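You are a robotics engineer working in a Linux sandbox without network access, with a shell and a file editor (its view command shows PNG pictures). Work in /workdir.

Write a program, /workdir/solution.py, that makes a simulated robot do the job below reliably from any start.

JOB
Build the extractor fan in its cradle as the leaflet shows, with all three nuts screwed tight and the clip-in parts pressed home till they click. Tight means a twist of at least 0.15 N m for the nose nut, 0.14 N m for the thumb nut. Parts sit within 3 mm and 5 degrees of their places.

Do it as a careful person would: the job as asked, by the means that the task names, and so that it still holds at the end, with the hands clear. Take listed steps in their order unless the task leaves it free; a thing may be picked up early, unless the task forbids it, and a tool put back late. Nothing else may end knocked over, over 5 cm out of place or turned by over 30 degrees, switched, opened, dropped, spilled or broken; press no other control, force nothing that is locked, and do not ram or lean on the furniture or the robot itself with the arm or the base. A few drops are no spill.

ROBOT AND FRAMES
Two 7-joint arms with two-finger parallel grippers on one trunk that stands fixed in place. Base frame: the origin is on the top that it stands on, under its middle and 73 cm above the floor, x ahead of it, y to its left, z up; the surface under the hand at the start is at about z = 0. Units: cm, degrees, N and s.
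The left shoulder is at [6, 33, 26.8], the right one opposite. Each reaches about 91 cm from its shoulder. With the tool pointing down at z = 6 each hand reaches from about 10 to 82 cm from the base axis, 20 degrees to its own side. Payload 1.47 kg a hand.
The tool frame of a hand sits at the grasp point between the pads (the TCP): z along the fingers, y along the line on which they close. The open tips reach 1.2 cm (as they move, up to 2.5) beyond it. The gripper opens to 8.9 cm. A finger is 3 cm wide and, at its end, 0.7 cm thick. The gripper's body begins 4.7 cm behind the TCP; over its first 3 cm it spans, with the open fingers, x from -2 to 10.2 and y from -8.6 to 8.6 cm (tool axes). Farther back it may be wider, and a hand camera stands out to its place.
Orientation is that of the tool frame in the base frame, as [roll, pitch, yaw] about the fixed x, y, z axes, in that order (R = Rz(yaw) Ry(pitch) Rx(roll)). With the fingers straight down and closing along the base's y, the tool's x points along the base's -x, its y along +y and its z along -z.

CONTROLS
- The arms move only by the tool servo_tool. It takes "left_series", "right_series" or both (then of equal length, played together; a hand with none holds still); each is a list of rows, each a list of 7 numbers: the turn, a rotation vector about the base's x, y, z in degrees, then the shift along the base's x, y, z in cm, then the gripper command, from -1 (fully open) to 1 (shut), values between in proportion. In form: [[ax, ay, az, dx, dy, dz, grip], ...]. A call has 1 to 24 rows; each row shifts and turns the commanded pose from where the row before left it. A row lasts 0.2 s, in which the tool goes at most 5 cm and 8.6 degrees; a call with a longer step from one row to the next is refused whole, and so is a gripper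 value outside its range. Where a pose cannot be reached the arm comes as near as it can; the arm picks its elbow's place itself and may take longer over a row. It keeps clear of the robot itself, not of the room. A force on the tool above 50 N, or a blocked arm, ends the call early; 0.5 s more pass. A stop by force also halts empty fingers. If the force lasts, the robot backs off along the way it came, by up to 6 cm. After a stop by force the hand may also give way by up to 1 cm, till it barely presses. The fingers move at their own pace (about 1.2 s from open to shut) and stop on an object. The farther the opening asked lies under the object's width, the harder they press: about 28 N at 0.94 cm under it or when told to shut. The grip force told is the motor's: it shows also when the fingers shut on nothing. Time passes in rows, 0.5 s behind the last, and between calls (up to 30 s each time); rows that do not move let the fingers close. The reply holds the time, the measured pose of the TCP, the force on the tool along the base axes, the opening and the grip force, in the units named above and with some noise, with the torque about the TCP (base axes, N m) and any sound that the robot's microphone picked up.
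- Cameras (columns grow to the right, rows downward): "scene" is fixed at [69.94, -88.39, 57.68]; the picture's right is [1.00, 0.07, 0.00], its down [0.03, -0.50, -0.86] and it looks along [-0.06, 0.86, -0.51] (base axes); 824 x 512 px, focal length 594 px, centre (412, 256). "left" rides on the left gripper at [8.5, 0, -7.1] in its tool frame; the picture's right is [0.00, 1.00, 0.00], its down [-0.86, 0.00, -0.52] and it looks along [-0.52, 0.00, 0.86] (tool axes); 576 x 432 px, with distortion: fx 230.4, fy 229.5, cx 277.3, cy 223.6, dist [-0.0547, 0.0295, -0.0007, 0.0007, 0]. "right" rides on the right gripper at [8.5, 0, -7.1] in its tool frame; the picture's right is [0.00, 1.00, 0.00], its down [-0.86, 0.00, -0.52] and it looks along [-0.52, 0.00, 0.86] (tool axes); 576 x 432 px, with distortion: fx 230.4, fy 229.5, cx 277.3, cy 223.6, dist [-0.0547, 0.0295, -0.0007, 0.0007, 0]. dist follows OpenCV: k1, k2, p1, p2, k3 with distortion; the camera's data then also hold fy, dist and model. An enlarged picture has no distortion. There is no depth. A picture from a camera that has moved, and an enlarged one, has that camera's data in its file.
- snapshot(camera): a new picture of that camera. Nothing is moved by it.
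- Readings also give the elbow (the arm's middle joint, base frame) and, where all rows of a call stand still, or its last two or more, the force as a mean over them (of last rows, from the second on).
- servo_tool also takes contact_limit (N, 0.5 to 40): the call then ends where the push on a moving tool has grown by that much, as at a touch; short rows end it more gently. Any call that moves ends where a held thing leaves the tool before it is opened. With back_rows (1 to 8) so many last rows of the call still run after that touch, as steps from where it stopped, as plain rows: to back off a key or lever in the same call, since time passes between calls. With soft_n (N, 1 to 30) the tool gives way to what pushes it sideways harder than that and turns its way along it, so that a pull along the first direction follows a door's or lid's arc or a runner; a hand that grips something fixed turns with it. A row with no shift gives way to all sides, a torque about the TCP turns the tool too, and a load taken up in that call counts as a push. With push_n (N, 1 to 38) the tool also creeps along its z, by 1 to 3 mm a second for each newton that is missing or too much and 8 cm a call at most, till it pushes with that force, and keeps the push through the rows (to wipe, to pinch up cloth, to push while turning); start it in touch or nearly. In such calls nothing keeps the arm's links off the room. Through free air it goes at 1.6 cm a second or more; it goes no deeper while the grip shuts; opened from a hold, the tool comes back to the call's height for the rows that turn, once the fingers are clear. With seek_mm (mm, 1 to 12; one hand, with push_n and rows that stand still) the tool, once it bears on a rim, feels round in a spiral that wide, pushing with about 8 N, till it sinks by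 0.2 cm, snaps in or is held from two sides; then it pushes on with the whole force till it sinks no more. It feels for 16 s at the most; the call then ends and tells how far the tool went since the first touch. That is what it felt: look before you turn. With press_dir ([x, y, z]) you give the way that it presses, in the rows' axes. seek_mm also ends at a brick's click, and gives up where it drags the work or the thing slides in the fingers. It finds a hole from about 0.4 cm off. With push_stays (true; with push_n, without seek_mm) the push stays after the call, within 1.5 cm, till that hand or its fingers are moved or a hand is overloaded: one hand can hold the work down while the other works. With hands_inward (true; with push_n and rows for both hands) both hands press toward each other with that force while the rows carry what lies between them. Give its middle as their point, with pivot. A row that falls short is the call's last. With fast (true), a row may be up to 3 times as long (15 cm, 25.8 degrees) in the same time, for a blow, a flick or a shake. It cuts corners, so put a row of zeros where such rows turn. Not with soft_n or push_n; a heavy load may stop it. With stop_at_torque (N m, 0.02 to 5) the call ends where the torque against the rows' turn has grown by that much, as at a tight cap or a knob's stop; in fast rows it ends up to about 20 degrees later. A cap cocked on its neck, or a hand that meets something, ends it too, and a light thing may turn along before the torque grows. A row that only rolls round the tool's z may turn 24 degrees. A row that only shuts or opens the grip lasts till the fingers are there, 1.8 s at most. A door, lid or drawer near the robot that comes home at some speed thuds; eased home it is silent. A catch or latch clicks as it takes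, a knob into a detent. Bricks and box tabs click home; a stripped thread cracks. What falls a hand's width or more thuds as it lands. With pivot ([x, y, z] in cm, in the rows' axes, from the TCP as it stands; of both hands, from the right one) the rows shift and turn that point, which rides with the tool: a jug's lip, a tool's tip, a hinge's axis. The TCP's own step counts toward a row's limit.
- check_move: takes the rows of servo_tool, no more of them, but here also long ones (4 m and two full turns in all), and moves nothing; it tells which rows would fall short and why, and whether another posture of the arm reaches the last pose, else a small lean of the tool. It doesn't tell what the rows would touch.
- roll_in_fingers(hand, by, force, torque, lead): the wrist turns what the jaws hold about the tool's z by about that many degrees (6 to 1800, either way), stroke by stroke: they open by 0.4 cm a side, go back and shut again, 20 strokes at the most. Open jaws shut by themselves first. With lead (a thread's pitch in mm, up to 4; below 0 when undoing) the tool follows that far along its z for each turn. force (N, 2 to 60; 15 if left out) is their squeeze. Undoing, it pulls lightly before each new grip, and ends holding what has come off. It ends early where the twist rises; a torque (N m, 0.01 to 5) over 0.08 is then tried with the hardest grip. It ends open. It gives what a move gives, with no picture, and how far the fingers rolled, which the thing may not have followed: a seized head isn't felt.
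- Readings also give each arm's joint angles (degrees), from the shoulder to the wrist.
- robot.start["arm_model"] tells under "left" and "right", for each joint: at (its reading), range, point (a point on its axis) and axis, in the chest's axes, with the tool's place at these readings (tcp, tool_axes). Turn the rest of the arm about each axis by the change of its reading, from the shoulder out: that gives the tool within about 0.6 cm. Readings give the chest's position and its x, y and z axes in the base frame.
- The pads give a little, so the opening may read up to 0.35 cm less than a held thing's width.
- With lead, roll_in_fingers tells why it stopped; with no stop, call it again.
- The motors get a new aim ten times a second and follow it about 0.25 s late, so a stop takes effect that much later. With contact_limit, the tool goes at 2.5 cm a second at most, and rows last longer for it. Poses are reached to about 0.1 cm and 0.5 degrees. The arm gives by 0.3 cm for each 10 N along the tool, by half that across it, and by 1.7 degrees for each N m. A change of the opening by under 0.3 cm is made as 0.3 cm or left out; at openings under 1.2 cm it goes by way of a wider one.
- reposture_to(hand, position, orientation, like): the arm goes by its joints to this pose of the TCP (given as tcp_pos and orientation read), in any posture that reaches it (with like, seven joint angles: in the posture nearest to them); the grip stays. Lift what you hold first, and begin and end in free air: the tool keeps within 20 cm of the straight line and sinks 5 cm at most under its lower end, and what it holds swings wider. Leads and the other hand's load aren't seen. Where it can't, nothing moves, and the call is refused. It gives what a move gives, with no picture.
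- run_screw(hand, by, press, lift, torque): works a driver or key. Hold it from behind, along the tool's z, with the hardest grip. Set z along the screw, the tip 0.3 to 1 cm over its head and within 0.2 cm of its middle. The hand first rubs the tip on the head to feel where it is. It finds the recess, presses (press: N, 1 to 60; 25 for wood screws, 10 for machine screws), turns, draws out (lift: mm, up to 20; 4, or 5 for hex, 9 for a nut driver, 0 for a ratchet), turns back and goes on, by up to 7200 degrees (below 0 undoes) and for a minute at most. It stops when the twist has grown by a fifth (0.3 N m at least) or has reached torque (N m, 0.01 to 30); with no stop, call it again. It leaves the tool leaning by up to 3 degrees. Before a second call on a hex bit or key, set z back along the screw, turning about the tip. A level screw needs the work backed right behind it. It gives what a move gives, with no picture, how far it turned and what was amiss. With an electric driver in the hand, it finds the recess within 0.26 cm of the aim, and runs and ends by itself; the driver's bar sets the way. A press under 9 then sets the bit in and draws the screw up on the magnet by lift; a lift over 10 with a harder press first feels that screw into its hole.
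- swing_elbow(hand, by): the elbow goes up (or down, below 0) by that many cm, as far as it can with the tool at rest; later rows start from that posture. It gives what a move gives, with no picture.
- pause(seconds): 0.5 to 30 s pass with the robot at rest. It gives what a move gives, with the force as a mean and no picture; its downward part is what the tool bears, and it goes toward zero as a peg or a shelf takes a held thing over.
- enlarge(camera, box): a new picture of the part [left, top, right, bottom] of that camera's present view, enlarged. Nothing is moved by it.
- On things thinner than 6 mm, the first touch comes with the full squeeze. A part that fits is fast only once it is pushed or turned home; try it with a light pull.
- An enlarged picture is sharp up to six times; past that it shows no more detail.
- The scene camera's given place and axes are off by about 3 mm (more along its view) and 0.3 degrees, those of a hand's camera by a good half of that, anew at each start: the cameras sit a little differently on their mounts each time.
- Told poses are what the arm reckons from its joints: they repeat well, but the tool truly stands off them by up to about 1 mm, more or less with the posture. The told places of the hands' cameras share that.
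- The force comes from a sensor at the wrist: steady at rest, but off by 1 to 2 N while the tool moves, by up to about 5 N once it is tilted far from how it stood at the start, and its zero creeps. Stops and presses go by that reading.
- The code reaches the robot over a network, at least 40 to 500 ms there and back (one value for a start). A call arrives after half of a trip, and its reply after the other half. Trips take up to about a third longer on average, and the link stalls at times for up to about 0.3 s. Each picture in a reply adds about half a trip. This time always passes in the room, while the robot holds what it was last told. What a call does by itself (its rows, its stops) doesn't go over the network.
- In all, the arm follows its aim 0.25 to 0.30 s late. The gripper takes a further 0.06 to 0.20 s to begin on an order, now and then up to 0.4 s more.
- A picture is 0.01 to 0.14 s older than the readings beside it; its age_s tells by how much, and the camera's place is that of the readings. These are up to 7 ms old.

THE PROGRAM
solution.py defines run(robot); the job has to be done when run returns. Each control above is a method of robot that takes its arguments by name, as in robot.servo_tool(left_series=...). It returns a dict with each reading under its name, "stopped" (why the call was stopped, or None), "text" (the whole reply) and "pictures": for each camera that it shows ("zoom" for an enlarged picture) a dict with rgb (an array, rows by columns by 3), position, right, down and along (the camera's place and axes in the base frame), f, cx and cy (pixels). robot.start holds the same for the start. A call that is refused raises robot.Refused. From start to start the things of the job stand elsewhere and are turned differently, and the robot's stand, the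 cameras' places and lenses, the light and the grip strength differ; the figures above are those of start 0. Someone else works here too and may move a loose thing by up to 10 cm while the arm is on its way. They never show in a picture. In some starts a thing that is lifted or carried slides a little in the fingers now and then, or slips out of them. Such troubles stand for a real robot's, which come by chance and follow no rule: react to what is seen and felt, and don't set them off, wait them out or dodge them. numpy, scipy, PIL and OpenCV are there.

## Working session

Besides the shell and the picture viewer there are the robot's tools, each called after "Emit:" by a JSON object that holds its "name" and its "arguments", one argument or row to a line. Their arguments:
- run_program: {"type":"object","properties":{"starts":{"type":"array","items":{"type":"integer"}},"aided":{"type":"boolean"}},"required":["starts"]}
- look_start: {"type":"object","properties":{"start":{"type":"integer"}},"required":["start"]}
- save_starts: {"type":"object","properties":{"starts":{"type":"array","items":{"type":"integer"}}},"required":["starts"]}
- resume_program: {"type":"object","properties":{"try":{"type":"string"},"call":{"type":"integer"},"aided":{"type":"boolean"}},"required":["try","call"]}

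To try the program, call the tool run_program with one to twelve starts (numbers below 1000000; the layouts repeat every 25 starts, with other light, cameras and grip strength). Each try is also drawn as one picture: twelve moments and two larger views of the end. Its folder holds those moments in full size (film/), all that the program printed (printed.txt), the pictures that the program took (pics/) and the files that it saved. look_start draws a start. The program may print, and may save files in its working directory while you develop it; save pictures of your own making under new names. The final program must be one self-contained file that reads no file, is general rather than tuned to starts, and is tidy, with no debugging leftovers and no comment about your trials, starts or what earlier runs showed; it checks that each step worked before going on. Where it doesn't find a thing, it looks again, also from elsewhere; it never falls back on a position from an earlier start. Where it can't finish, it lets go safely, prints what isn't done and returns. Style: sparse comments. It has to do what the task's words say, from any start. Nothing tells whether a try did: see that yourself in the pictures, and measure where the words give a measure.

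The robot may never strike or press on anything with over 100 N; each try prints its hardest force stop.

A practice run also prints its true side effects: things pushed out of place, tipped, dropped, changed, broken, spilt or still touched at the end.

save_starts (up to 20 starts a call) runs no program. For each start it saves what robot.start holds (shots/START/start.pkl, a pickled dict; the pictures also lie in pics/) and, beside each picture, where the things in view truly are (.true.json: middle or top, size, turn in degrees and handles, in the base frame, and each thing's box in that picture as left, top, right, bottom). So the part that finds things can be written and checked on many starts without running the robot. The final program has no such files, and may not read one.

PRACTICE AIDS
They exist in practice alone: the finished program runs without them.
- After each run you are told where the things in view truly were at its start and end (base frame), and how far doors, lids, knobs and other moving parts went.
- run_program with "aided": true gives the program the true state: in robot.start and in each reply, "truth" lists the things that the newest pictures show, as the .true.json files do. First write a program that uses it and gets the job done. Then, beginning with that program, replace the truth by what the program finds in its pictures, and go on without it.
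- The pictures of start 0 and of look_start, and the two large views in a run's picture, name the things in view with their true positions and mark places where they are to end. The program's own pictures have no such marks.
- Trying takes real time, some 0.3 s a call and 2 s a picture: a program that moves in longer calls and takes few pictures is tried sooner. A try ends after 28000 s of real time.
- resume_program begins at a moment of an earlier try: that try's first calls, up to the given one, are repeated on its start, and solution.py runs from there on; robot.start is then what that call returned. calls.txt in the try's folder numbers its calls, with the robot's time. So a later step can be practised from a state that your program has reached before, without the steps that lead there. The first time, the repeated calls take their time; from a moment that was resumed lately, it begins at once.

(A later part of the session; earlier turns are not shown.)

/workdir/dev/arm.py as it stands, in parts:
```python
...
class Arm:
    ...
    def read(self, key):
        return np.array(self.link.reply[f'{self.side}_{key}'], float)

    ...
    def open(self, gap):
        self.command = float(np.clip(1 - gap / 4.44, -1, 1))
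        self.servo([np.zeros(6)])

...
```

View /tmp/m.png

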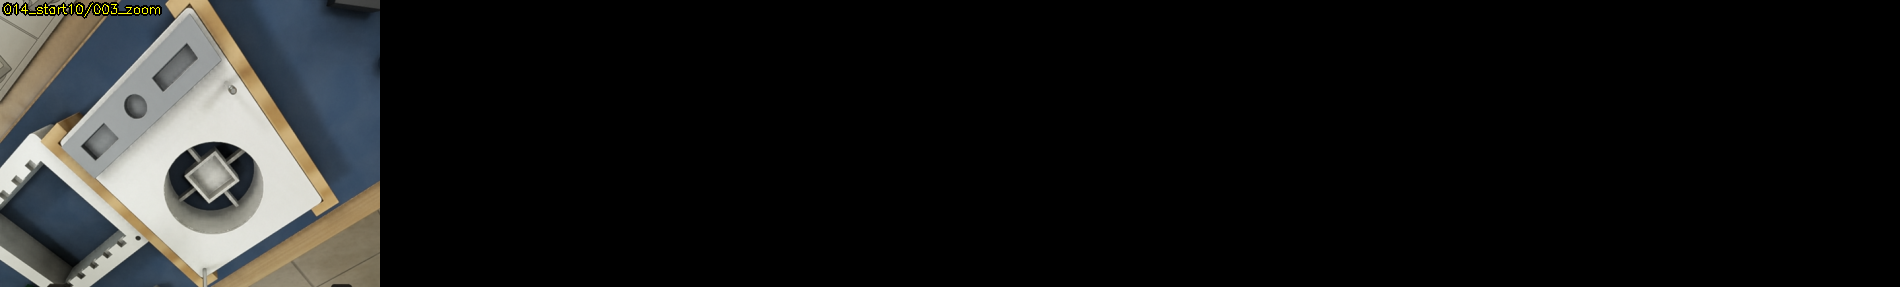

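```bash
cd /workdir; ls; ls dev runs
```

```text
dev
pics
runs
shots
show_truth.py
solution.py
start0
dev:
arm.py
base0.py
dims1.pkl
dims1.py
dims2.py
e1.py
e2.py
e3.py
e4.py
e5.py
e6.py
e7.py
e8.py
e9.py
fitdim.py
geo.py
kin.py
mont.py
ph.py
tools.py

runs:
002_start0
003_start0
004_start0
005_start0
006_start0
007_start0
008_start0
009_start0
010_start0
011_start0
012_start0
013_start0
014_start1
014_start10
```

```bash
cd /workdir/dev; cat geo.py; cat arm.py; cat e9.py
```

```text
import numpy as np
import cv2
from scipy.spatial.transform import Rotation

X, Y, Z = np.eye(3)
DOWN = np.diag([-1.0, 1.0, -1.0])


def turn(axis, degrees):
    return Rotation.from_rotvec(np.radians(degrees) * np.asarray(axis, float)).as_matrix()


def unit(v):
    return v / np.maximum(np.linalg.norm(v, axis=-1, keepdims=True), 1e-9)


def angle(a, b):
    return float(np.degrees(np.arccos(np.clip(unit(a) @ unit(b), -1, 1))))


def wrap(a, period=360.0):
    return (a + period / 2) % period - period / 2


class Pose:
    def __init__(self, p=(0, 0, 0), R=np.eye(3)):
        self.p, self.R = np.array(p, float), np.array(R, float)

    def __call__(self, points):
        return np.asarray(points, float) @ self.R.T + self.p

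    def __mul__(self, other):
        return Pose(self(other.p), self.R @ other.R)

    def local(self, points):
        return (np.asarray(points, float) - self.p) @ self.R

    def inv(self):
        return Pose(-self.p @ self.R, self.R.T)

    def shifted(self, by):
        return Pose(self.p + by, self.R)

    def nudged(self, step):
        return Pose(self.p + step[:3], Rotation.from_rotvec(step[3:]).as_matrix() @ self.R)

    @property
    def yaw(self):
        return float(np.degrees(np.arctan2(self.R[1, 0] - self.R[0, 1], self.R[0, 0] + self.R[1, 1])))

    @property
    def tilt(self):
        return angle(self.R[:, 2], Z)


def box(hx, hy, z0, z1, x=0.0, y=0.0, cut=False, bevel=0.0, corner=0.0, edges=True):
    return dict(round=False, half=np.array([hx, hy, (z1 - z0) / 2]), mid=np.array([x, y, (z0 + z1) / 2]),
                cut=cut, bevel=bevel, corner=max(corner, bevel), edges=edges)


def rod(r, z0, z1, x=0.0, y=0.0, **more):
    return dict(box(r, r, z0, z1, x, y, **more), round=True)


class Shape:
    """Boxes and upright cylinders, added or cut in turn, with sample points along the resulting edges."""

    def __init__(self, *solids, step=0.2):
        self.solids = solids
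        parts = [self._edges(s, step) for s in solids if s['edges']]
        self.point, self.along, self.out, self.radius, self.smooth, self.owner = (
            np.concatenate(a) for a in zip(*[p + (np.full(len(p[0]), i),) for i, p in enumerate(parts)]))

    def inside(self, P):
        result = np.zeros(P.shape[:-1], bool)
        for s in self.solids:
            d = np.abs(P - s['mid'])
            hit = d[..., 2] < s['half'][2]
            if s['round']:
                hit &= d[..., 0] ** 2 + d[..., 1] ** 2 < s['half'][0] ** 2
            else:
                hit &= (d[..., 0] < s['half'][0]) & (d[..., 1] < s['half'][1])
            result = result & ~hit if s['cut'] else result | hit
        return result

    def _edges(self, s, step):
        half, rows, sides = s['half'], [], []

        def spread(h, spare):
            h = max(h - spare, 0.01)
            n = max(2, int(round(2 * h / step)))
            return (np.arange(n) + 0.5) * 2 * h / n - h
        if s['round']:
            n = max(12, int(2 * np.pi * half[0] / step))
            for a in np.arange(n) * 2 * np.pi / n:
                e = np.array([np.cos(a), np.sin(a), 0])
                rows += [(e * half[0] + k * half[2] * Z, np.cross(Z, e), e, Z) for k in (-1, 1)]
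            if not s['cut']:
                sides = [z for z in spread(half[2], s['bevel']) if not self.inside(s['mid'] + [half[0] + 0.03, 0, z])]
        else:
            for i in range(3):
                t, a, b = np.roll(np.eye(3), -i, 0)
                rows += [(t * u + (a * j + b * k) * half, t, a, b)
                         for j in (-1, 1) for k in (-1, 1) for u in spread(half[i], s['corner' if i < 2 else 'bevel'])]
        p, t, a, b = (np.array(v) for v in zip(*rows))
        p = p + s['mid']
        quads = np.stack([a + b, a - b, b - a, -a - b], 1)
        filled = self.inside(p[:, None] + 0.02 * quads)
        keep = filled.sum(1) == 1
        out = -unit((quads * filled[..., None]).sum(1))[keep]
        t = t[keep]
        r = np.where(t[:, 2] > 0.5, s['corner'], s['bevel'])
        p = p[keep] - out * r[:, None] * 2 ** 0.5
        if sides:
            c = np.repeat(s['mid'] + np.outer(sides, Z), 2, 0)
            p, t, r = np.r_[p, c], np.r_[t, np.tile(Z, (len(c), 1))], np.r_[r, np.full(len(c), half[0])]
            out = np.r_[out, np.tile([X, -X], (len(sides), 1))]
        return p, t, out, r, np.arange(len(p)) >= keep.sum()

    def seen_from(self, eye):
        """Edge points, their normals across the line of sight, and which are outline or in view."""
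        normal = unit(np.cross(self.along, self.point - eye))
        lean = (normal * self.out).sum(1)
        normal *= np.where(lean < 0, -1, 1)[:, None]
        outline = self.smooth | (np.abs(lean) > 0.707)
        point = self.point + self.radius[:, None] * np.where(outline[:, None], normal, self.out)
        lift = np.where(self.smooth[:, None], normal, self.out) * (0.02 + 0.42 * self.radius * ~self.smooth)[:, None]
        sight = unit(eye - point)
        hidden = self.inside((point + lift)[:, None] + sight[:, None] * RAY_STEPS[:, None]).any(1)
        vague = (np.abs((sight * self.along).sum(1)) > 0.95) | (~outline & (self.radius > 0.16))
        return point, normal, outline, ~hidden & ~vague


RAY_STEPS = 0.06 * np.arange(1, 19) ** 1.7


class View:
    def __init__(self, picture, tool=None):
        self.rgb = picture['rgb']
        self.image = self.rgb.astype(np.float32)
        axes = np.array([picture[k] for k in ('right', 'down', 'along')], float).T
        self.told = self.cam = Pose(picture['position'], Rotation.from_matrix(axes).as_matrix())
        self.f = np.array([picture['f'], picture.get('fy') or picture['f']])
        self.centre = np.array([picture['cx'], picture['cy']]) - 0.5
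        self.dist = picture.get('dist')
        self.tool = tool

    def correct(self, fix):
        self.cam = self.told * Pose().nudged(fix)
        return self

    def project(self, P):
        q = self.cam.local(P)
        xy = q[..., :2] / np.maximum(q[..., 2:], 0.5)
        if self.dist is not None:
            k1, k2, p1, p2, _ = self.dist
            x, y = xy[..., 0], xy[..., 1]
            r2 = x * x + y * y
            g = 1 + k1 * r2 + k2 * r2 * r2
            xy = np.stack([x * g + 2 * p1 * x * y + p2 * (r2 + 2 * x * x),
                           y * g + 2 * p2 * x * y + p1 * (r2 + 2 * y * y)], -1)
        return xy * self.f + self.centre

    def covers(self, uv, margin=2):
        return ((uv > margin) & (uv < np.array(self.rgb.shape[1::-1]) - 1 - margin)).all(-1)

    def sample(self, image, uv):
        uv = uv.astype(np.float32)
        return cv2.remap(image, uv[..., 0], uv[..., 1], cv2.INTER_LINEAR, borderMode=cv2.BORDER_REPLICATE)


def edge_offsets(shape, pose, view, reach, hides=None):
    """For each visible edge point: how far along its normal the picture shows the edge, and how clearly."""
    point, normal, outline, shown = shape.seen_from(pose.local(view.cam.p))
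    P, N, T = pose(point), normal @ pose.R.T, shape.along @ pose.R.T
    shown &= view.covers(view.project(P), 4)
    if hides is not None:
        shown[shown] = ~hides(view, P[shown])
    index = np.flatnonzero(shown)
    if len(index) < 4:
        return np.zeros((0, 3)), np.zeros((0, 3)), np.zeros(0), np.zeros(0), index[:0]
    P, N, T = P[index], N[index], T[index]
    pixel = np.median(view.cam.local(P)[:, 2]) / view.f[0]
    ds = max(0.6 * pixel, reach / 10)
    n = max(4, int(np.ceil(reach / ds))) + 2
    line = P[:, None] + N[:, None] * (np.arange(-n, n + 1) * ds)[:, None]
    profile = sum(view.sample(view.image, view.project(line + T[:, None] * k * pixel)) for k in (-2, -1, 0, 1, 2)) / 5
    slope = np.linalg.norm(profile[:, 3:] + profile[:, 2:-1] - profile[:, 1:-2] - profile[:, :-3], axis=2)
    slope /= profile.mean((1, 2))[:, None] + 25
    s = (np.arange(slope.shape[1]) - n + 1.5) * ds
    peak = (slope[:, 1:-1] >= slope[:, 2:]) & (slope[:, 1:-1] > slope[:, :-2])
    merit = np.minimum(slope[:, 1:-1], 0.5 + 0.1 * slope[:, 1:-1]) * np.exp(-0.5 * (s[1:-1] / (0.6 * n * ds)) ** 2) * peak
    k, rows = merit.argmax(1) + 1, np.arange(len(P))
    a, b, c = slope[rows, k - 1], slope[rows, k], slope[rows, k + 1]
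    offset = s[k] + ds * np.clip(0.5 * (a - c) / np.minimum(a - 2 * b + c, -1e-6), -0.5, 0.5)
    clear = np.clip((b - 0.04) / 0.15, 0, 1) * peak.any(1)
    return P, N, offset, clear, index
class Link:
    """The robot and its latest reply."""

    def __init__(self, robot):
        self.robot, self.reply, self.snaps = robot, robot.start, 0

    def call(self, name, **arguments):
        self.reply = getattr(self.robot, name)(**arguments)
        heard = [line for line in self.reply['text'].splitlines() if line.startswith('heard')]
        self.snaps += any('snap' in line or 'click' in line for line in heard)
        return self.reply


def tip_reach(gap):
    return np.sqrt(5.5 ** 2 - (gap / 2 - 0.93) ** 2) - 3.03


class Arm:
    def __init__(self, link, side):
        self.link, self.side, self.sign = link, side, 1 if side == 'left' else -1
        start = link.robot.start
        model = start['arm_model'][side]
        chest = np.array(start['chest position'])
        self.home, self.limits = np.array(model['at']), np.array(model['range'])
        self.pivots, self.axes = np.array(model['point']) + chest, unit(np.array(model['axis']))
        self.zero = Pose(model['tcp'] + chest, Rotation.from_matrix(np.transpose(model['tool_axes'])).as_matrix())
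        self.shoulder = self.pivots[0]
        self.lens = View(start['pictures'][side])
        self.mount = self.pose.inv() * self.lens.told
        self.fix = np.zeros(6)
        self.command = -1.0

    def read(self, key):
        return np.array(self.link.reply[f'{self.side}_{key}'], float)

    @property
    def pose(self):
        return Pose(self.read('tcp_pos'), Rotation.from_euler('xyz', self.read('orientation'), degrees=True).as_matrix())

    @property
    def gap(self):
        return float(self.read('finger_gap'))

    def forward(self, q):
        frame, pivots, axes = Pose(), [], []
        for pivot, axis, R in zip(self.pivots, self.axes,
                                  Rotation.from_rotvec(self.axes * np.radians(q - self.home)[:, None]).as_matrix()):
            pivots.append(frame(pivot))
            axes.append(frame.R @ axis)
            frame = frame * Pose(pivot - R @ pivot, R)
        return frame * self.zero, np.array(pivots), np.array(axes)

    def solve(self, pose):
        """Joint angles with the elbow straight up, or None where the pose is not within comfortable reach."""
        wrist = pose([0, 0, -24.5]) - self.shoulder
        if np.linalg.norm(wrist) > 74:
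            return None
        bearing = -self.sign * np.degrees(np.arctan2(wrist[1], wrist[0]))
        yaw = Pose(R=pose.R @ DOWN).yaw
        q = np.array([bearing, 15, 0, 95, 0, 70, wrap(bearing - 180 + self.sign * yaw)])
        free = [0, 1, 3, 4, 5, 6]
        for _ in range(30):
            now, pivots, axes = self.forward(q)
            error = np.r_[(pose.p - now.p) / 30, Rotation.from_matrix(pose.R @ now.R.T).as_rotvec()]
            if np.abs(error).max() < 1e-3:
                q[6] = wrap(q[6])
                easy = 34 < q[3] < 168 and abs(q[4]) < 110 and 15 < q[5] < 160 and abs(q[6]) < 152 and abs(q[1]) < 100
                return q if easy else None
            J = np.c_[np.cross(axes, now.p - pivots) / 30, axes].T[:, free]
            step = np.degrees(np.linalg.solve(J.T @ J + 1e-3 * np.eye(6), J.T @ error))
            q[free] += step * min(1, 25 / np.abs(step).max())
        return None

    def servo(self, rows, **options):
        rows = [[float(v) for v in row] + [self.command] for row in rows]
        for i in range(0, len(rows), 24):
            if self.link.call('servo_tool', **{f'{self.side}_series': rows[i:i + 24]}, **options)['stopped']:
                return False
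        return True

    def move(self, pose, step=4.0, **options):
        now = self.pose
        shift, rotation = pose.p - now.p, Rotation.from_matrix(pose.R @ now.R.T).as_rotvec(degrees=True)
        n = int(np.ceil(max(np.linalg.norm(shift) / step, np.linalg.norm(rotation) / 8, 1e-6)))
        return self.servo([np.r_[rotation, shift] / n] * n, **options)

    def shift(self, by, step=4.0, **options):
        return self.move(self.pose.shifted(by), step, **options)

    def swing(self, pose):
        q = self.solve(pose)
        if q is None:
            return False
        try:
            angles = Rotation.from_matrix(pose.R).as_euler('xyz', degrees=True)
            return not self.link.call('reposture_to', hand=self.side, position=pose.p.tolist(),
                                      orientation=angles.tolist(), like=q.tolist())['stopped']
        except self.link.robot.Refused:
            return False

    def open(self, gap):
        self.command = float(np.clip(1 - gap / 4.44, -1, 1))
        self.servo([np.zeros(6)])

    def look(self, points, margin=0.5):
        """An enlarged picture that holds these points."""
        self.lens.cam = self.pose * self.mount
        points = np.atleast_2d(points)
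        uv = self.lens.project(points)
        size = np.array(self.lens.rgb.shape[1::-1], float)
        pad = margin * self.lens.f[0] / max(self.lens.cam.local(points)[:, 2].min(), 5)
        low, high = np.clip(uv.min(0) - pad, 0, size), np.clip(uv.max(0) + pad, 0, size)
        half = size / 2 * np.clip(((high - low) / size).max(), 1 / 6, 1)
        middle = np.clip((low + high) / 2, half, size - half)
        frame = [int(round(v)) for v in np.r_[middle - half, middle + half]]
        picture = self.link.call('enlarge', camera=self.side, box=frame)['pictures']['zoom']
        return View(picture, (self.pose, self.gap)).correct(self.fix)

    def viewpoint(self, target, yaw, distance, lean=0.0, slant=20.0):
        """The tool pose that has the target this far from the camera and this far off the tool's axis."""
        R = turn(Z, yaw) @ turn(Y, lean) @ DOWN
        sight = R @ turn(Y, -slant) @ Z
        return Pose(target - distance * sight - R @ self.mount.p, R)
import pickle
def run(robot):
    link = Link(robot); L, R = Arm(link, 'left'), Arm(link, 'right'); log = []
    T = [t for t in robot.start['truth'] if t['name'] == 'grille slat' and abs(t['yaw']-90) < .1 and t['tilt'] == 0]
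    H = np.array([55.3, -7.5, 7.1])
    if T[0]['centre'][1] < 25: H[1] -= 5
    if abs((T[0]['centre'][0]-48.8+2.25) % 4.5-2.25) > 0.2: H[0] -= 5
    print(H)
    corners = lambda x0, x1, y0, y1, z: np.array([[x, y, z] for x in (x0, x1) for y in (y0, y1)])
    def park(a): print('park', a.swing(Pose([36, 46*a.sign, 32], turn(Z, 70*a.sign)@DOWN)))
    park(L)
    for a in (R, L):
        for yaw, lean in ((40, 0), (160, 15), (270, -10)):
            for d in (30, 28, 26, 24):
                ok = a.swing(a.viewpoint(H-[2.5, 0, 0], a.sign*yaw, d, lean))
                if ok: break
            print(a.side, yaw, ok, d, a.pose.p)
            log.append((a.side, 'housing', a.look(H+corners(-13, 8, -8, 8, 0))))
        yc = H[1]+a.sign*28
        for yaw, x, lean in ((180, 54, 10), (30, 49, 10)):
            ok = a.swing(Pose([x, yc, 33], turn(Z, a.sign*yaw)@turn(Y, lean)@DOWN)); print(a.side, 'survey', yaw, ok)
            for x0, x1 in ((26, 53), (49, 76)):
                log.append((a.side, 'survey', a.look(corners(x0, x1, yc-19, yc+19, 1.2), 0)))
        park(a)
    for l in log: l[2].image = None
    pickle.dump([(s, n, dict(rgb=v.rgb, position=v.told.p, right=v.told.R[:,0], down=v.told.R[:,1], along=v.told.R[:,2], f=v.f[0], fy=v.f[1], cx=v.centre[0]+.5, cy=v.centre[1]+.5), (v.tool[0].p, v.tool[0].R, v.tool[1])) for s, n, v in log], open('log.pkl', 'wb'))
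```

```bash
cd /workdir/dev; cat fitdim.py tools.py dims1.py dims2.py mont.py; cat ../show_truth.py
```

```text
exec(open('/workdir/dev/tools.py').read())
exec(open('/workdir/dev/geo.py').read())
def draw(shape, pose, view, hides=None, reach=None, im=None):
    im = view.rgb[:, :, ::-1].copy() if im is None else im
    P, N, d, w, idx = edge_offsets(shape, pose, view, reach or 0.1, hides)
    for p, dd, ww in zip(view.project(P), d, w):
        col = (0, 255, 0) if ww > 0.3 and abs(dd) < 0.04 else (0, 0, 255)
        cv2.circle(im, (int(round(p[0]*16)), int(round(p[1]*16))), 14, col, -1, cv2.LINE_AA, 4)
    return im
def bundle(items, dims, free, fixes, reaches=(0.5,0.3,0.2,0.1,0.06,0.04,0.04), view_sigma=0.02, fix_free=True, verbose=True):
    """items: dicts make(dims)->Shape, pose, views[(View, fixkey)], prior(6) sigma around pose0"""
    keys = list(fixes); nf = 6*len(keys); nd = len(free); ni = 6*len(items)
    allv = []
    for it in items:
        it.setdefault('pose0', it['pose'])
        for v, k in it['views']:
            if v not in allv: allv.append(v)
    for v in allv:
        if not hasattr(v, 'off'): v.off = np.zeros(3)
    n = nf+nd+ni+3*len(allv)
    for reach in reaches:
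        H = np.zeros((n, n)); g = np.zeros(n); st = []
        for ii, it in enumerate(items):
            sh = it['make'](dims); alt = {}
            for j, name in enumerate(free):
                for eps in (1e-3, -1e-3):
                    s2 = it['make']({**dims, name: dims[name]+eps})
                    if len(s2.point) == len(sh.point) and np.abs(s2.point-sh.point).max() < 0.05:
                        if np.abs(s2.point-sh.point).max()+np.abs(s2.radius-sh.radius).max() > 0: alt[j] = (s2, eps)
                        break
            for v, k in it['views']:
                v.correct(fixes[k]); v.cam = v.cam.shifted(v.off)
                P, N, d, w, idx = edge_offsets(sh, it['pose'], v, reach, it.get('hides'))
                if not len(P): continue
                J = np.zeros((len(P), n)); a = 6*keys.index(k)
                J[:, a:a+3] = -N@v.cam.R; J[:, a+3:a+6] = -np.cross(P-v.cam.p, N)@v.cam.R
                eye = it['pose'].local(v.cam.p); p0 = sh.seen_from(eye)[0][idx]
                for j, (s2, eps) in alt.items():
                    J[:, nf+j] = np.clip((((s2.seen_from(eye)[0][idx]-p0)@it['pose'].R.T)*N).sum(1)/eps, -3, 3)
                a = nf+nd+6*ii; J[:, a:a+3] = N; J[:, a+3:a+6] = np.cross(P-it['pose'].p, N)
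                a = nf+nd+ni+3*allv.index(v); J[:, a:a+3] = -N
                ww = w/(1+(d/(reach*0.4))**2)**2/0.05**2
                H += J.T@(J*ww[:, None]); g += J.T@(ww*d); st.append((np.median(np.abs(d[w > 0.3])), np.mean((w > 0.3) & (np.abs(d) < 0.04))))
            a = nf+nd+6*ii; sg = np.array(it.get('prior', [5, 5, 5, 1, 1, 1.]))
            e = np.r_[it['pose0'].p-it['pose'].p, Rotation.from_matrix(it['pose0'].R@it['pose'].R.T).as_rotvec()]
            H[range(a, a+6), range(a, a+6)] += 1/sg**2; g[a:a+6] += e/sg**2
        for i, k in enumerate(keys):
            sg = np.array([.2, .2, .2, .003, .003, .003])*(1 if fix_free else 1e-4); a = 6*i
            H[range(a, a+6), range(a, a+6)] += 1/sg**2; g[a:a+6] -= fixes[k]/sg**2*fix_free
        H[range(nf, nf+nd), range(nf, nf+nd)] += 1/(0.3*reach)**2
        for i, v in enumerate(allv):
            a = nf+nd+ni+3*i; H[range(a, a+3), range(a, a+3)] += 1/view_sigma**2; g[a:a+3] -= v.off/view_sigma**2
        x = np.linalg.solve(H, g)
        for i, k in enumerate(keys): fixes[k] = fixes[k]+x[6*i:6*i+6]
        for j, name in enumerate(free): dims[name] += x[nf+j]
        for ii, it in enumerate(items): it['pose'] = it['pose'].nudged(x[nf+nd+6*ii:nf+nd+6*ii+6])
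        for i, v in enumerate(allv): v.off = v.off+x[nf+nd+ni+3*i:nf+nd+ni+3*i+3]
    if verbose:
        print('res', np.round(np.mean(st, 0), 3), {k: round(float(dims[k]), 3) for k in free})
        for k in keys: print('fix', k, np.round(fixes[k][:3], 3), np.round(np.degrees(fixes[k][3:]), 3))
        for it in items: print('pose', np.round(it['pose'].p, 3), np.round(Rotation.from_matrix(it['pose'].R).as_euler('xyz', degrees=True), 2))
    return allv
exec(open('/workdir/dev/base0.py').read())
import json
def loadpic(f):
    c = json.load(open(f.replace('.png', '.json'))); c['rgb'] = cv2.imread(f)[:, :, ::-1].copy(); return c
def rectify(pic, O, U, V, ur, vr, ppc, grid=1.0, gain=1.0):
    us = np.arange(ur[0], ur[1], 1/ppc); vs = np.arange(vr[0], vr[1], 1/ppc)
    uu, vv = np.meshgrid(us, vs)
    P = np.array(O)+uu.reshape(-1, 1)*np.array(U)+vv.reshape(-1, 1)*np.array(V)
    m = project(pic, P).astype(np.float32).reshape(len(vs), len(us), 2)-0.5
    im = cv2.remap(np.ascontiguousarray(pic['rgb'][:, :, ::-1]), m[..., 0], m[..., 1], cv2.INTER_CUBIC)
    if gain != 1: im = (255*(im/255.)**(1/gain)).astype(np.uint8)
    if grid:
        o = im.copy()
        for u in np.arange(np.ceil(ur[0]/grid)*grid, ur[1], grid):
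            x = int(round((u-ur[0])*ppc)); cv2.line(o, (x, 0), (x, im.shape[0]), (0, 0, 255), 1); cv2.putText(im, f'{u:g}', (x+2, 10), 0, 0.36, (255, 0, 255), 1)
        for v in np.arange(np.ceil(vr[0]/grid)*grid, vr[1], grid):
            y = int(round((v-vr[0])*ppc)); cv2.line(o, (0, y), (im.shape[1], y), (0, 0, 255), 1); cv2.putText(im, f'{v:g}', (1, y-2), 0, 0.36, (255, 0, 255), 1)
        im = cv2.addWeighted(im, 0.7, o, 0.3, 0)
    return im
def tile(ims, ncol, out='/tmp/m.png'):
    H = max(i.shape[0] for i in ims); W = max(i.shape[1] for i in ims)
    M = np.zeros((-(-len(ims)//ncol)*H, ncol*W, 3), np.uint8)
    for k, i in enumerate(ims):
        r, c = divmod(k, ncol); M[r*H:r*H+i.shape[0], c*W:c*W+i.shape[1]] = i
    cv2.imwrite(out, M)
def ray(pic, u, v):
    d = np.array(pic['right'])*(u-pic['cx'])/pic['f']+np.array(pic['down'])*(v-pic['cy'])/pic.get('fy',pic['f'])+np.array(pic['along'])
    return np.array(pic['position']), d/np.linalg.norm(d)
def tri(*obs):
    A = np.zeros((3, 3)); b = np.zeros(3)
    for pic, u, v in obs:
        c, d = ray(pic, u, v); M = np.eye(3)-np.outer(d, d); A += M; b += M@c
    P = np.linalg.solve(A, b)
    return np.round(P, 2), [np.round(np.linalg.norm(project(p, P)[0]-[u, v]), 1) for p, u, v in obs]
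exec(open('/workdir/dev/fitdim.py').read())
log=pickle.load(open('../runs/009_start0/log.pkl','rb'))
def views(name): return [(View(l[2]), l[0]) for l in log if l[1]==name]
def housing(d):
    return Shape(box((8+d['px'])/2, d['py'], -0.3, 0, x=(8-d['px'])/2+d['pdx'], edges=False),
        rod(5.3, -d['dd'], 0, edges=False),
        box(d['bx'], d['by'], 0, d['bz'], x=-d['bc'], bevel=0.03),
        box(d['tx'], d['ty'], d['sz'], d['bz'], x=-d['sc'], y=-d['tc'], cut=True),
        box(d['mx'], d['my'], d['sz'], d['bz'], x=-d['sc'], y=d['mc'], cut=True),
        rod(d['cr'], d['sz'], d['bz'], x=-d['sc'], cut=True),
        rod(d['duct'], -d['dd'], 0, cut=True),
        box(d['po'], d['po'], -5.5, -d['pz'], bevel=0.03), box(d['pi'], d['pi'], -5, -d['pz'], cut=True),
        rod(d['sr'], 0, d['st'], x=-d['s'], y=d['s'], bevel=0.05), rod(d['sr'], 0, d['st'], x=d['s'], y=-d['s'], bevel=0.05), step=0.3)
def frame(d):
    s=[box(d['fo'],d['fo'],0,4.4,bevel=0.03,corner=0.5), box(d['fx'],d['fy'],0,4.4,cut=True)]
    s+=[box(d['nw'],d['nl'],4.4-d['nd'],4.4,x=k*d['np'],cut=True) for k in range(-2,3)]
    s+=[rod(d['fh'],0,4.4,x=k*d['fs'],y=-k*d['fs'],cut=True) for k in (-1,1)]
    return Shape(*s,step=0.3)
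def cover(d):
    return Shape(box(d['cx'],d['cy'],0,3.6,bevel=0.03,corner=0.3), rod(d['ch'],2,3.6,x=d['chx'],cut=True),step=0.3)
dims=dict(px=12.7,py=8,pdx=0,bx=1.95,by=7.6,bz=1.0,bc=10.6,tx=0.85,ty=1.55,sz=0.15,sc=10.6,tc=4.6,mx=0.65,my=1.85,mc=4.4,cr=0.95,duct=5,dd=5.8,po=2.2,pi=1.85,pz=3.8,sr=0.25,st=5.3,s=7,
  fo=8,fx=6.2,fy=5.8,nw=0.48,nl=6.55,nd=0.7,np=2.5,fh=0.32,fs=7,cx=2.35,cy=8,ch=0.5,chx=0)
fixes={'left':np.zeros(6),'right':np.zeros(6)}
items=[dict(make=housing,pose=Pose([55.35,-7.55,7.1]),views=views('housing')),
       dict(make=frame,pose=Pose([47.3,-29.5,1.2]),views=views('front frame'),prior=[5,5,.02,1,1,1]),
       dict(make=cover,pose=Pose([64.6,-25.8,1.2],turn(Z,-31)),views=views('wiring cover'),prior=[5,5,.02,1,1,1])]
if __name__=='__main__':
    bundle(items,dims,[],fixes,reaches=(0.6,0.5,0.4,0.3,0.2,0.2))
    free=[k for k in dims if k not in ('px','py','pdx','sz')]
    av=bundle(items,dims,free,fixes,view_sigma=0.05,reaches=(0.3,0.2,0.2,0.15,0.1,0.1,0.08,0.06,0.06))
    print(np.round([v.off for v in av],2).tolist())
    pickle.dump((dims,fixes,[i['pose'].p for i in items]),open('dims1.pkl','wb'))
    ims=[draw(it['make'](dims),it['pose'],v) for it in items for v,k in it['views']]
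    tile([ims[i] for i in (0,1,4,7,11,14)],3)
exec(open('/workdir/dev/fitdim.py').read())
log=pickle.load(open('../runs/009_start0/log.pkl','rb'))
def views(name): return [(View(l[2]), l[0]) for l in log if l[1]==name]
_,fixes,_=pickle.load(open('dims1.pkl','rb'))
motor=lambda d: Shape(box(d['mb'],d['mb'],0,d['mh'],bevel=0.05), rod(d['dr'],d['mh'],d['dh'],bevel=0.03), rod(d['cr'],d['dh'],d['chh'],bevel=0.05), rod(d['sr'],d['chh'],d['sh'],bevel=0.05),step=0.15)
hood=lambda d: Shape(box(d['hb'],d['hb'],0,d['hh'],bevel=0.05), rod(d['hr'],1,d['hh'],cut=True),step=0.15)
imp=lambda d: Shape(rod(d['ir'],0,d['ih'],bevel=0.05), rod(d['ihr'],0,d['ih'],cut=True),step=0.15)
nose=lambda d: Shape(rod(d['nr'],0,d['nh'],bevel=0.15),step=0.15)
thumb=lambda d: Shape(rod(d['tr'],0,d['th'],bevel=0.1),step=0.15)
slat=lambda d: Shape(box(d['sx'],d['sy'],0,d['sz'],bevel=0.05),step=0.3)
dims=dict(mb=1.8,mh=3.0,dr=1.35,dh=3.1,cr=0.55,chh=3.9,sr=0.3,sh=7.4,hb=2.2,hh=2.0,hr=0.8,ir=1.5,ih=2.8,ihr=0.32,nr=1.35,nh=1.7,tr=1.0,th=1.7,sx=0.45,sy=6.5,sz=1.6)
pr=[5,5,.1,.02,.02,1]
items=[dict(make=motor,pose=Pose([67.7,27.2,1.2],turn(Z,8)),views=views('fan motor'),prior=pr),
 dict(make=hood,pose=Pose([52.5,14.9,1.2],turn(Z,24)),views=views('motor hood'),prior=pr),
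 dict(make=imp,pose=Pose([41.5,14.4,1.2]),views=views('impeller'),prior=[5,5,.05,.02,.02,.001]),
 dict(make=nose,pose=Pose([69,8.3,1.2]),views=views('nose nut'),prior=[5,5,.05,.02,.02,.001]),
 dict(make=thumb,pose=Pose([60.5,17.4,1.2]),views=views('thumb nut'),prior=[5,5,.05,.02,.02,.001]),
 dict(make=slat,pose=Pose([48.8,27.5,1.2]),views=views('grille slat'),prior=pr)]
fixes={'left':fixes['left']}
bundle(items,dims,[],fixes,reaches=(0.4,0.3,0.2,0.2),fix_free=False)
av=bundle(items,dims,list(dims),fixes,reaches=(0.3,0.2,0.2,0.15,0.1,0.1,0.08,0.06,0.06),fix_free=False)
ims=[draw(it['make'](dims),it['pose'],v)[:,60:516] for it in items for v,k in it['views']]
tile([cv2.resize(ims[i],None,fx=.85,fy=.85) for i in (0,1,2,3,4,6,7,8,9,10,11,12,13,14,15)],5)
import sys, cv2, numpy as np
out=sys.argv[1]; ncol=int(sys.argv[2]); sc=float(sys.argv[3]); fs=sys.argv[4:]
ims=[cv2.imread(f) for f in fs]
ims=[cv2.resize(i,None,fx=sc,fy=sc,interpolation=cv2.INTER_AREA if sc<1 else cv2.INTER_CUBIC) for i in ims]
H=max(i.shape[0] for i in ims); W=max(i.shape[1] for i in ims)
nr=-(-len(ims)//ncol)
M=np.zeros((nr*H,ncol*W,3),np.uint8)
for k,i in enumerate(ims):
    r,c=divmod(k,ncol); M[r*H:r*H+i.shape[0],c*W:c*W+i.shape[1]]=i
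    lab='/'.join(fs[k].split('/')[-3:]).replace('/pics','').replace('.png','')
    cv2.putText(M,lab[-28:],(c*W+3,r*H+13),0,0.42,(0,0,0),3);cv2.putText(M,lab[-28:],(c*W+3,r*H+13),0,0.42,(0,255,255),1)
cv2.imwrite(out,M)
import json,sys,glob,os
for s in sys.argv[1:]:
    seen={}
    for c in ['scene','right','left']:
        for t in json.load(open(f'shots/{s}/pics/000_{c}.true.json'))['things']:
            seen[(t['name'],tuple(t['centre']))]=t
    print('start',s)
    for k,t in seen.items():
        print('  ',t['name'],t['centre'],t['size'],t['yaw'],t['tilt'],t['foot_top_z'])
```

```bash
cd /workdir/dev; python3 - <<'E'
s=open('arm.py').read()
s=s.replace("""        self.reply = getattr(self.robot, name)(**arguments)
        heard = [line for line in self.reply['text'].splitlines() if line.startswith('heard')]""","""        self.reply = {**self.reply, **getattr(self.robot, name)(**arguments)}
        heard = [line for line in self.reply['text'].splitlines() if line.startswith('heard')]""")
open('arm.py','w').write(s)
E
cat geo.py arm.py e9.py > ../solution.py
```

```text
(no output)
```

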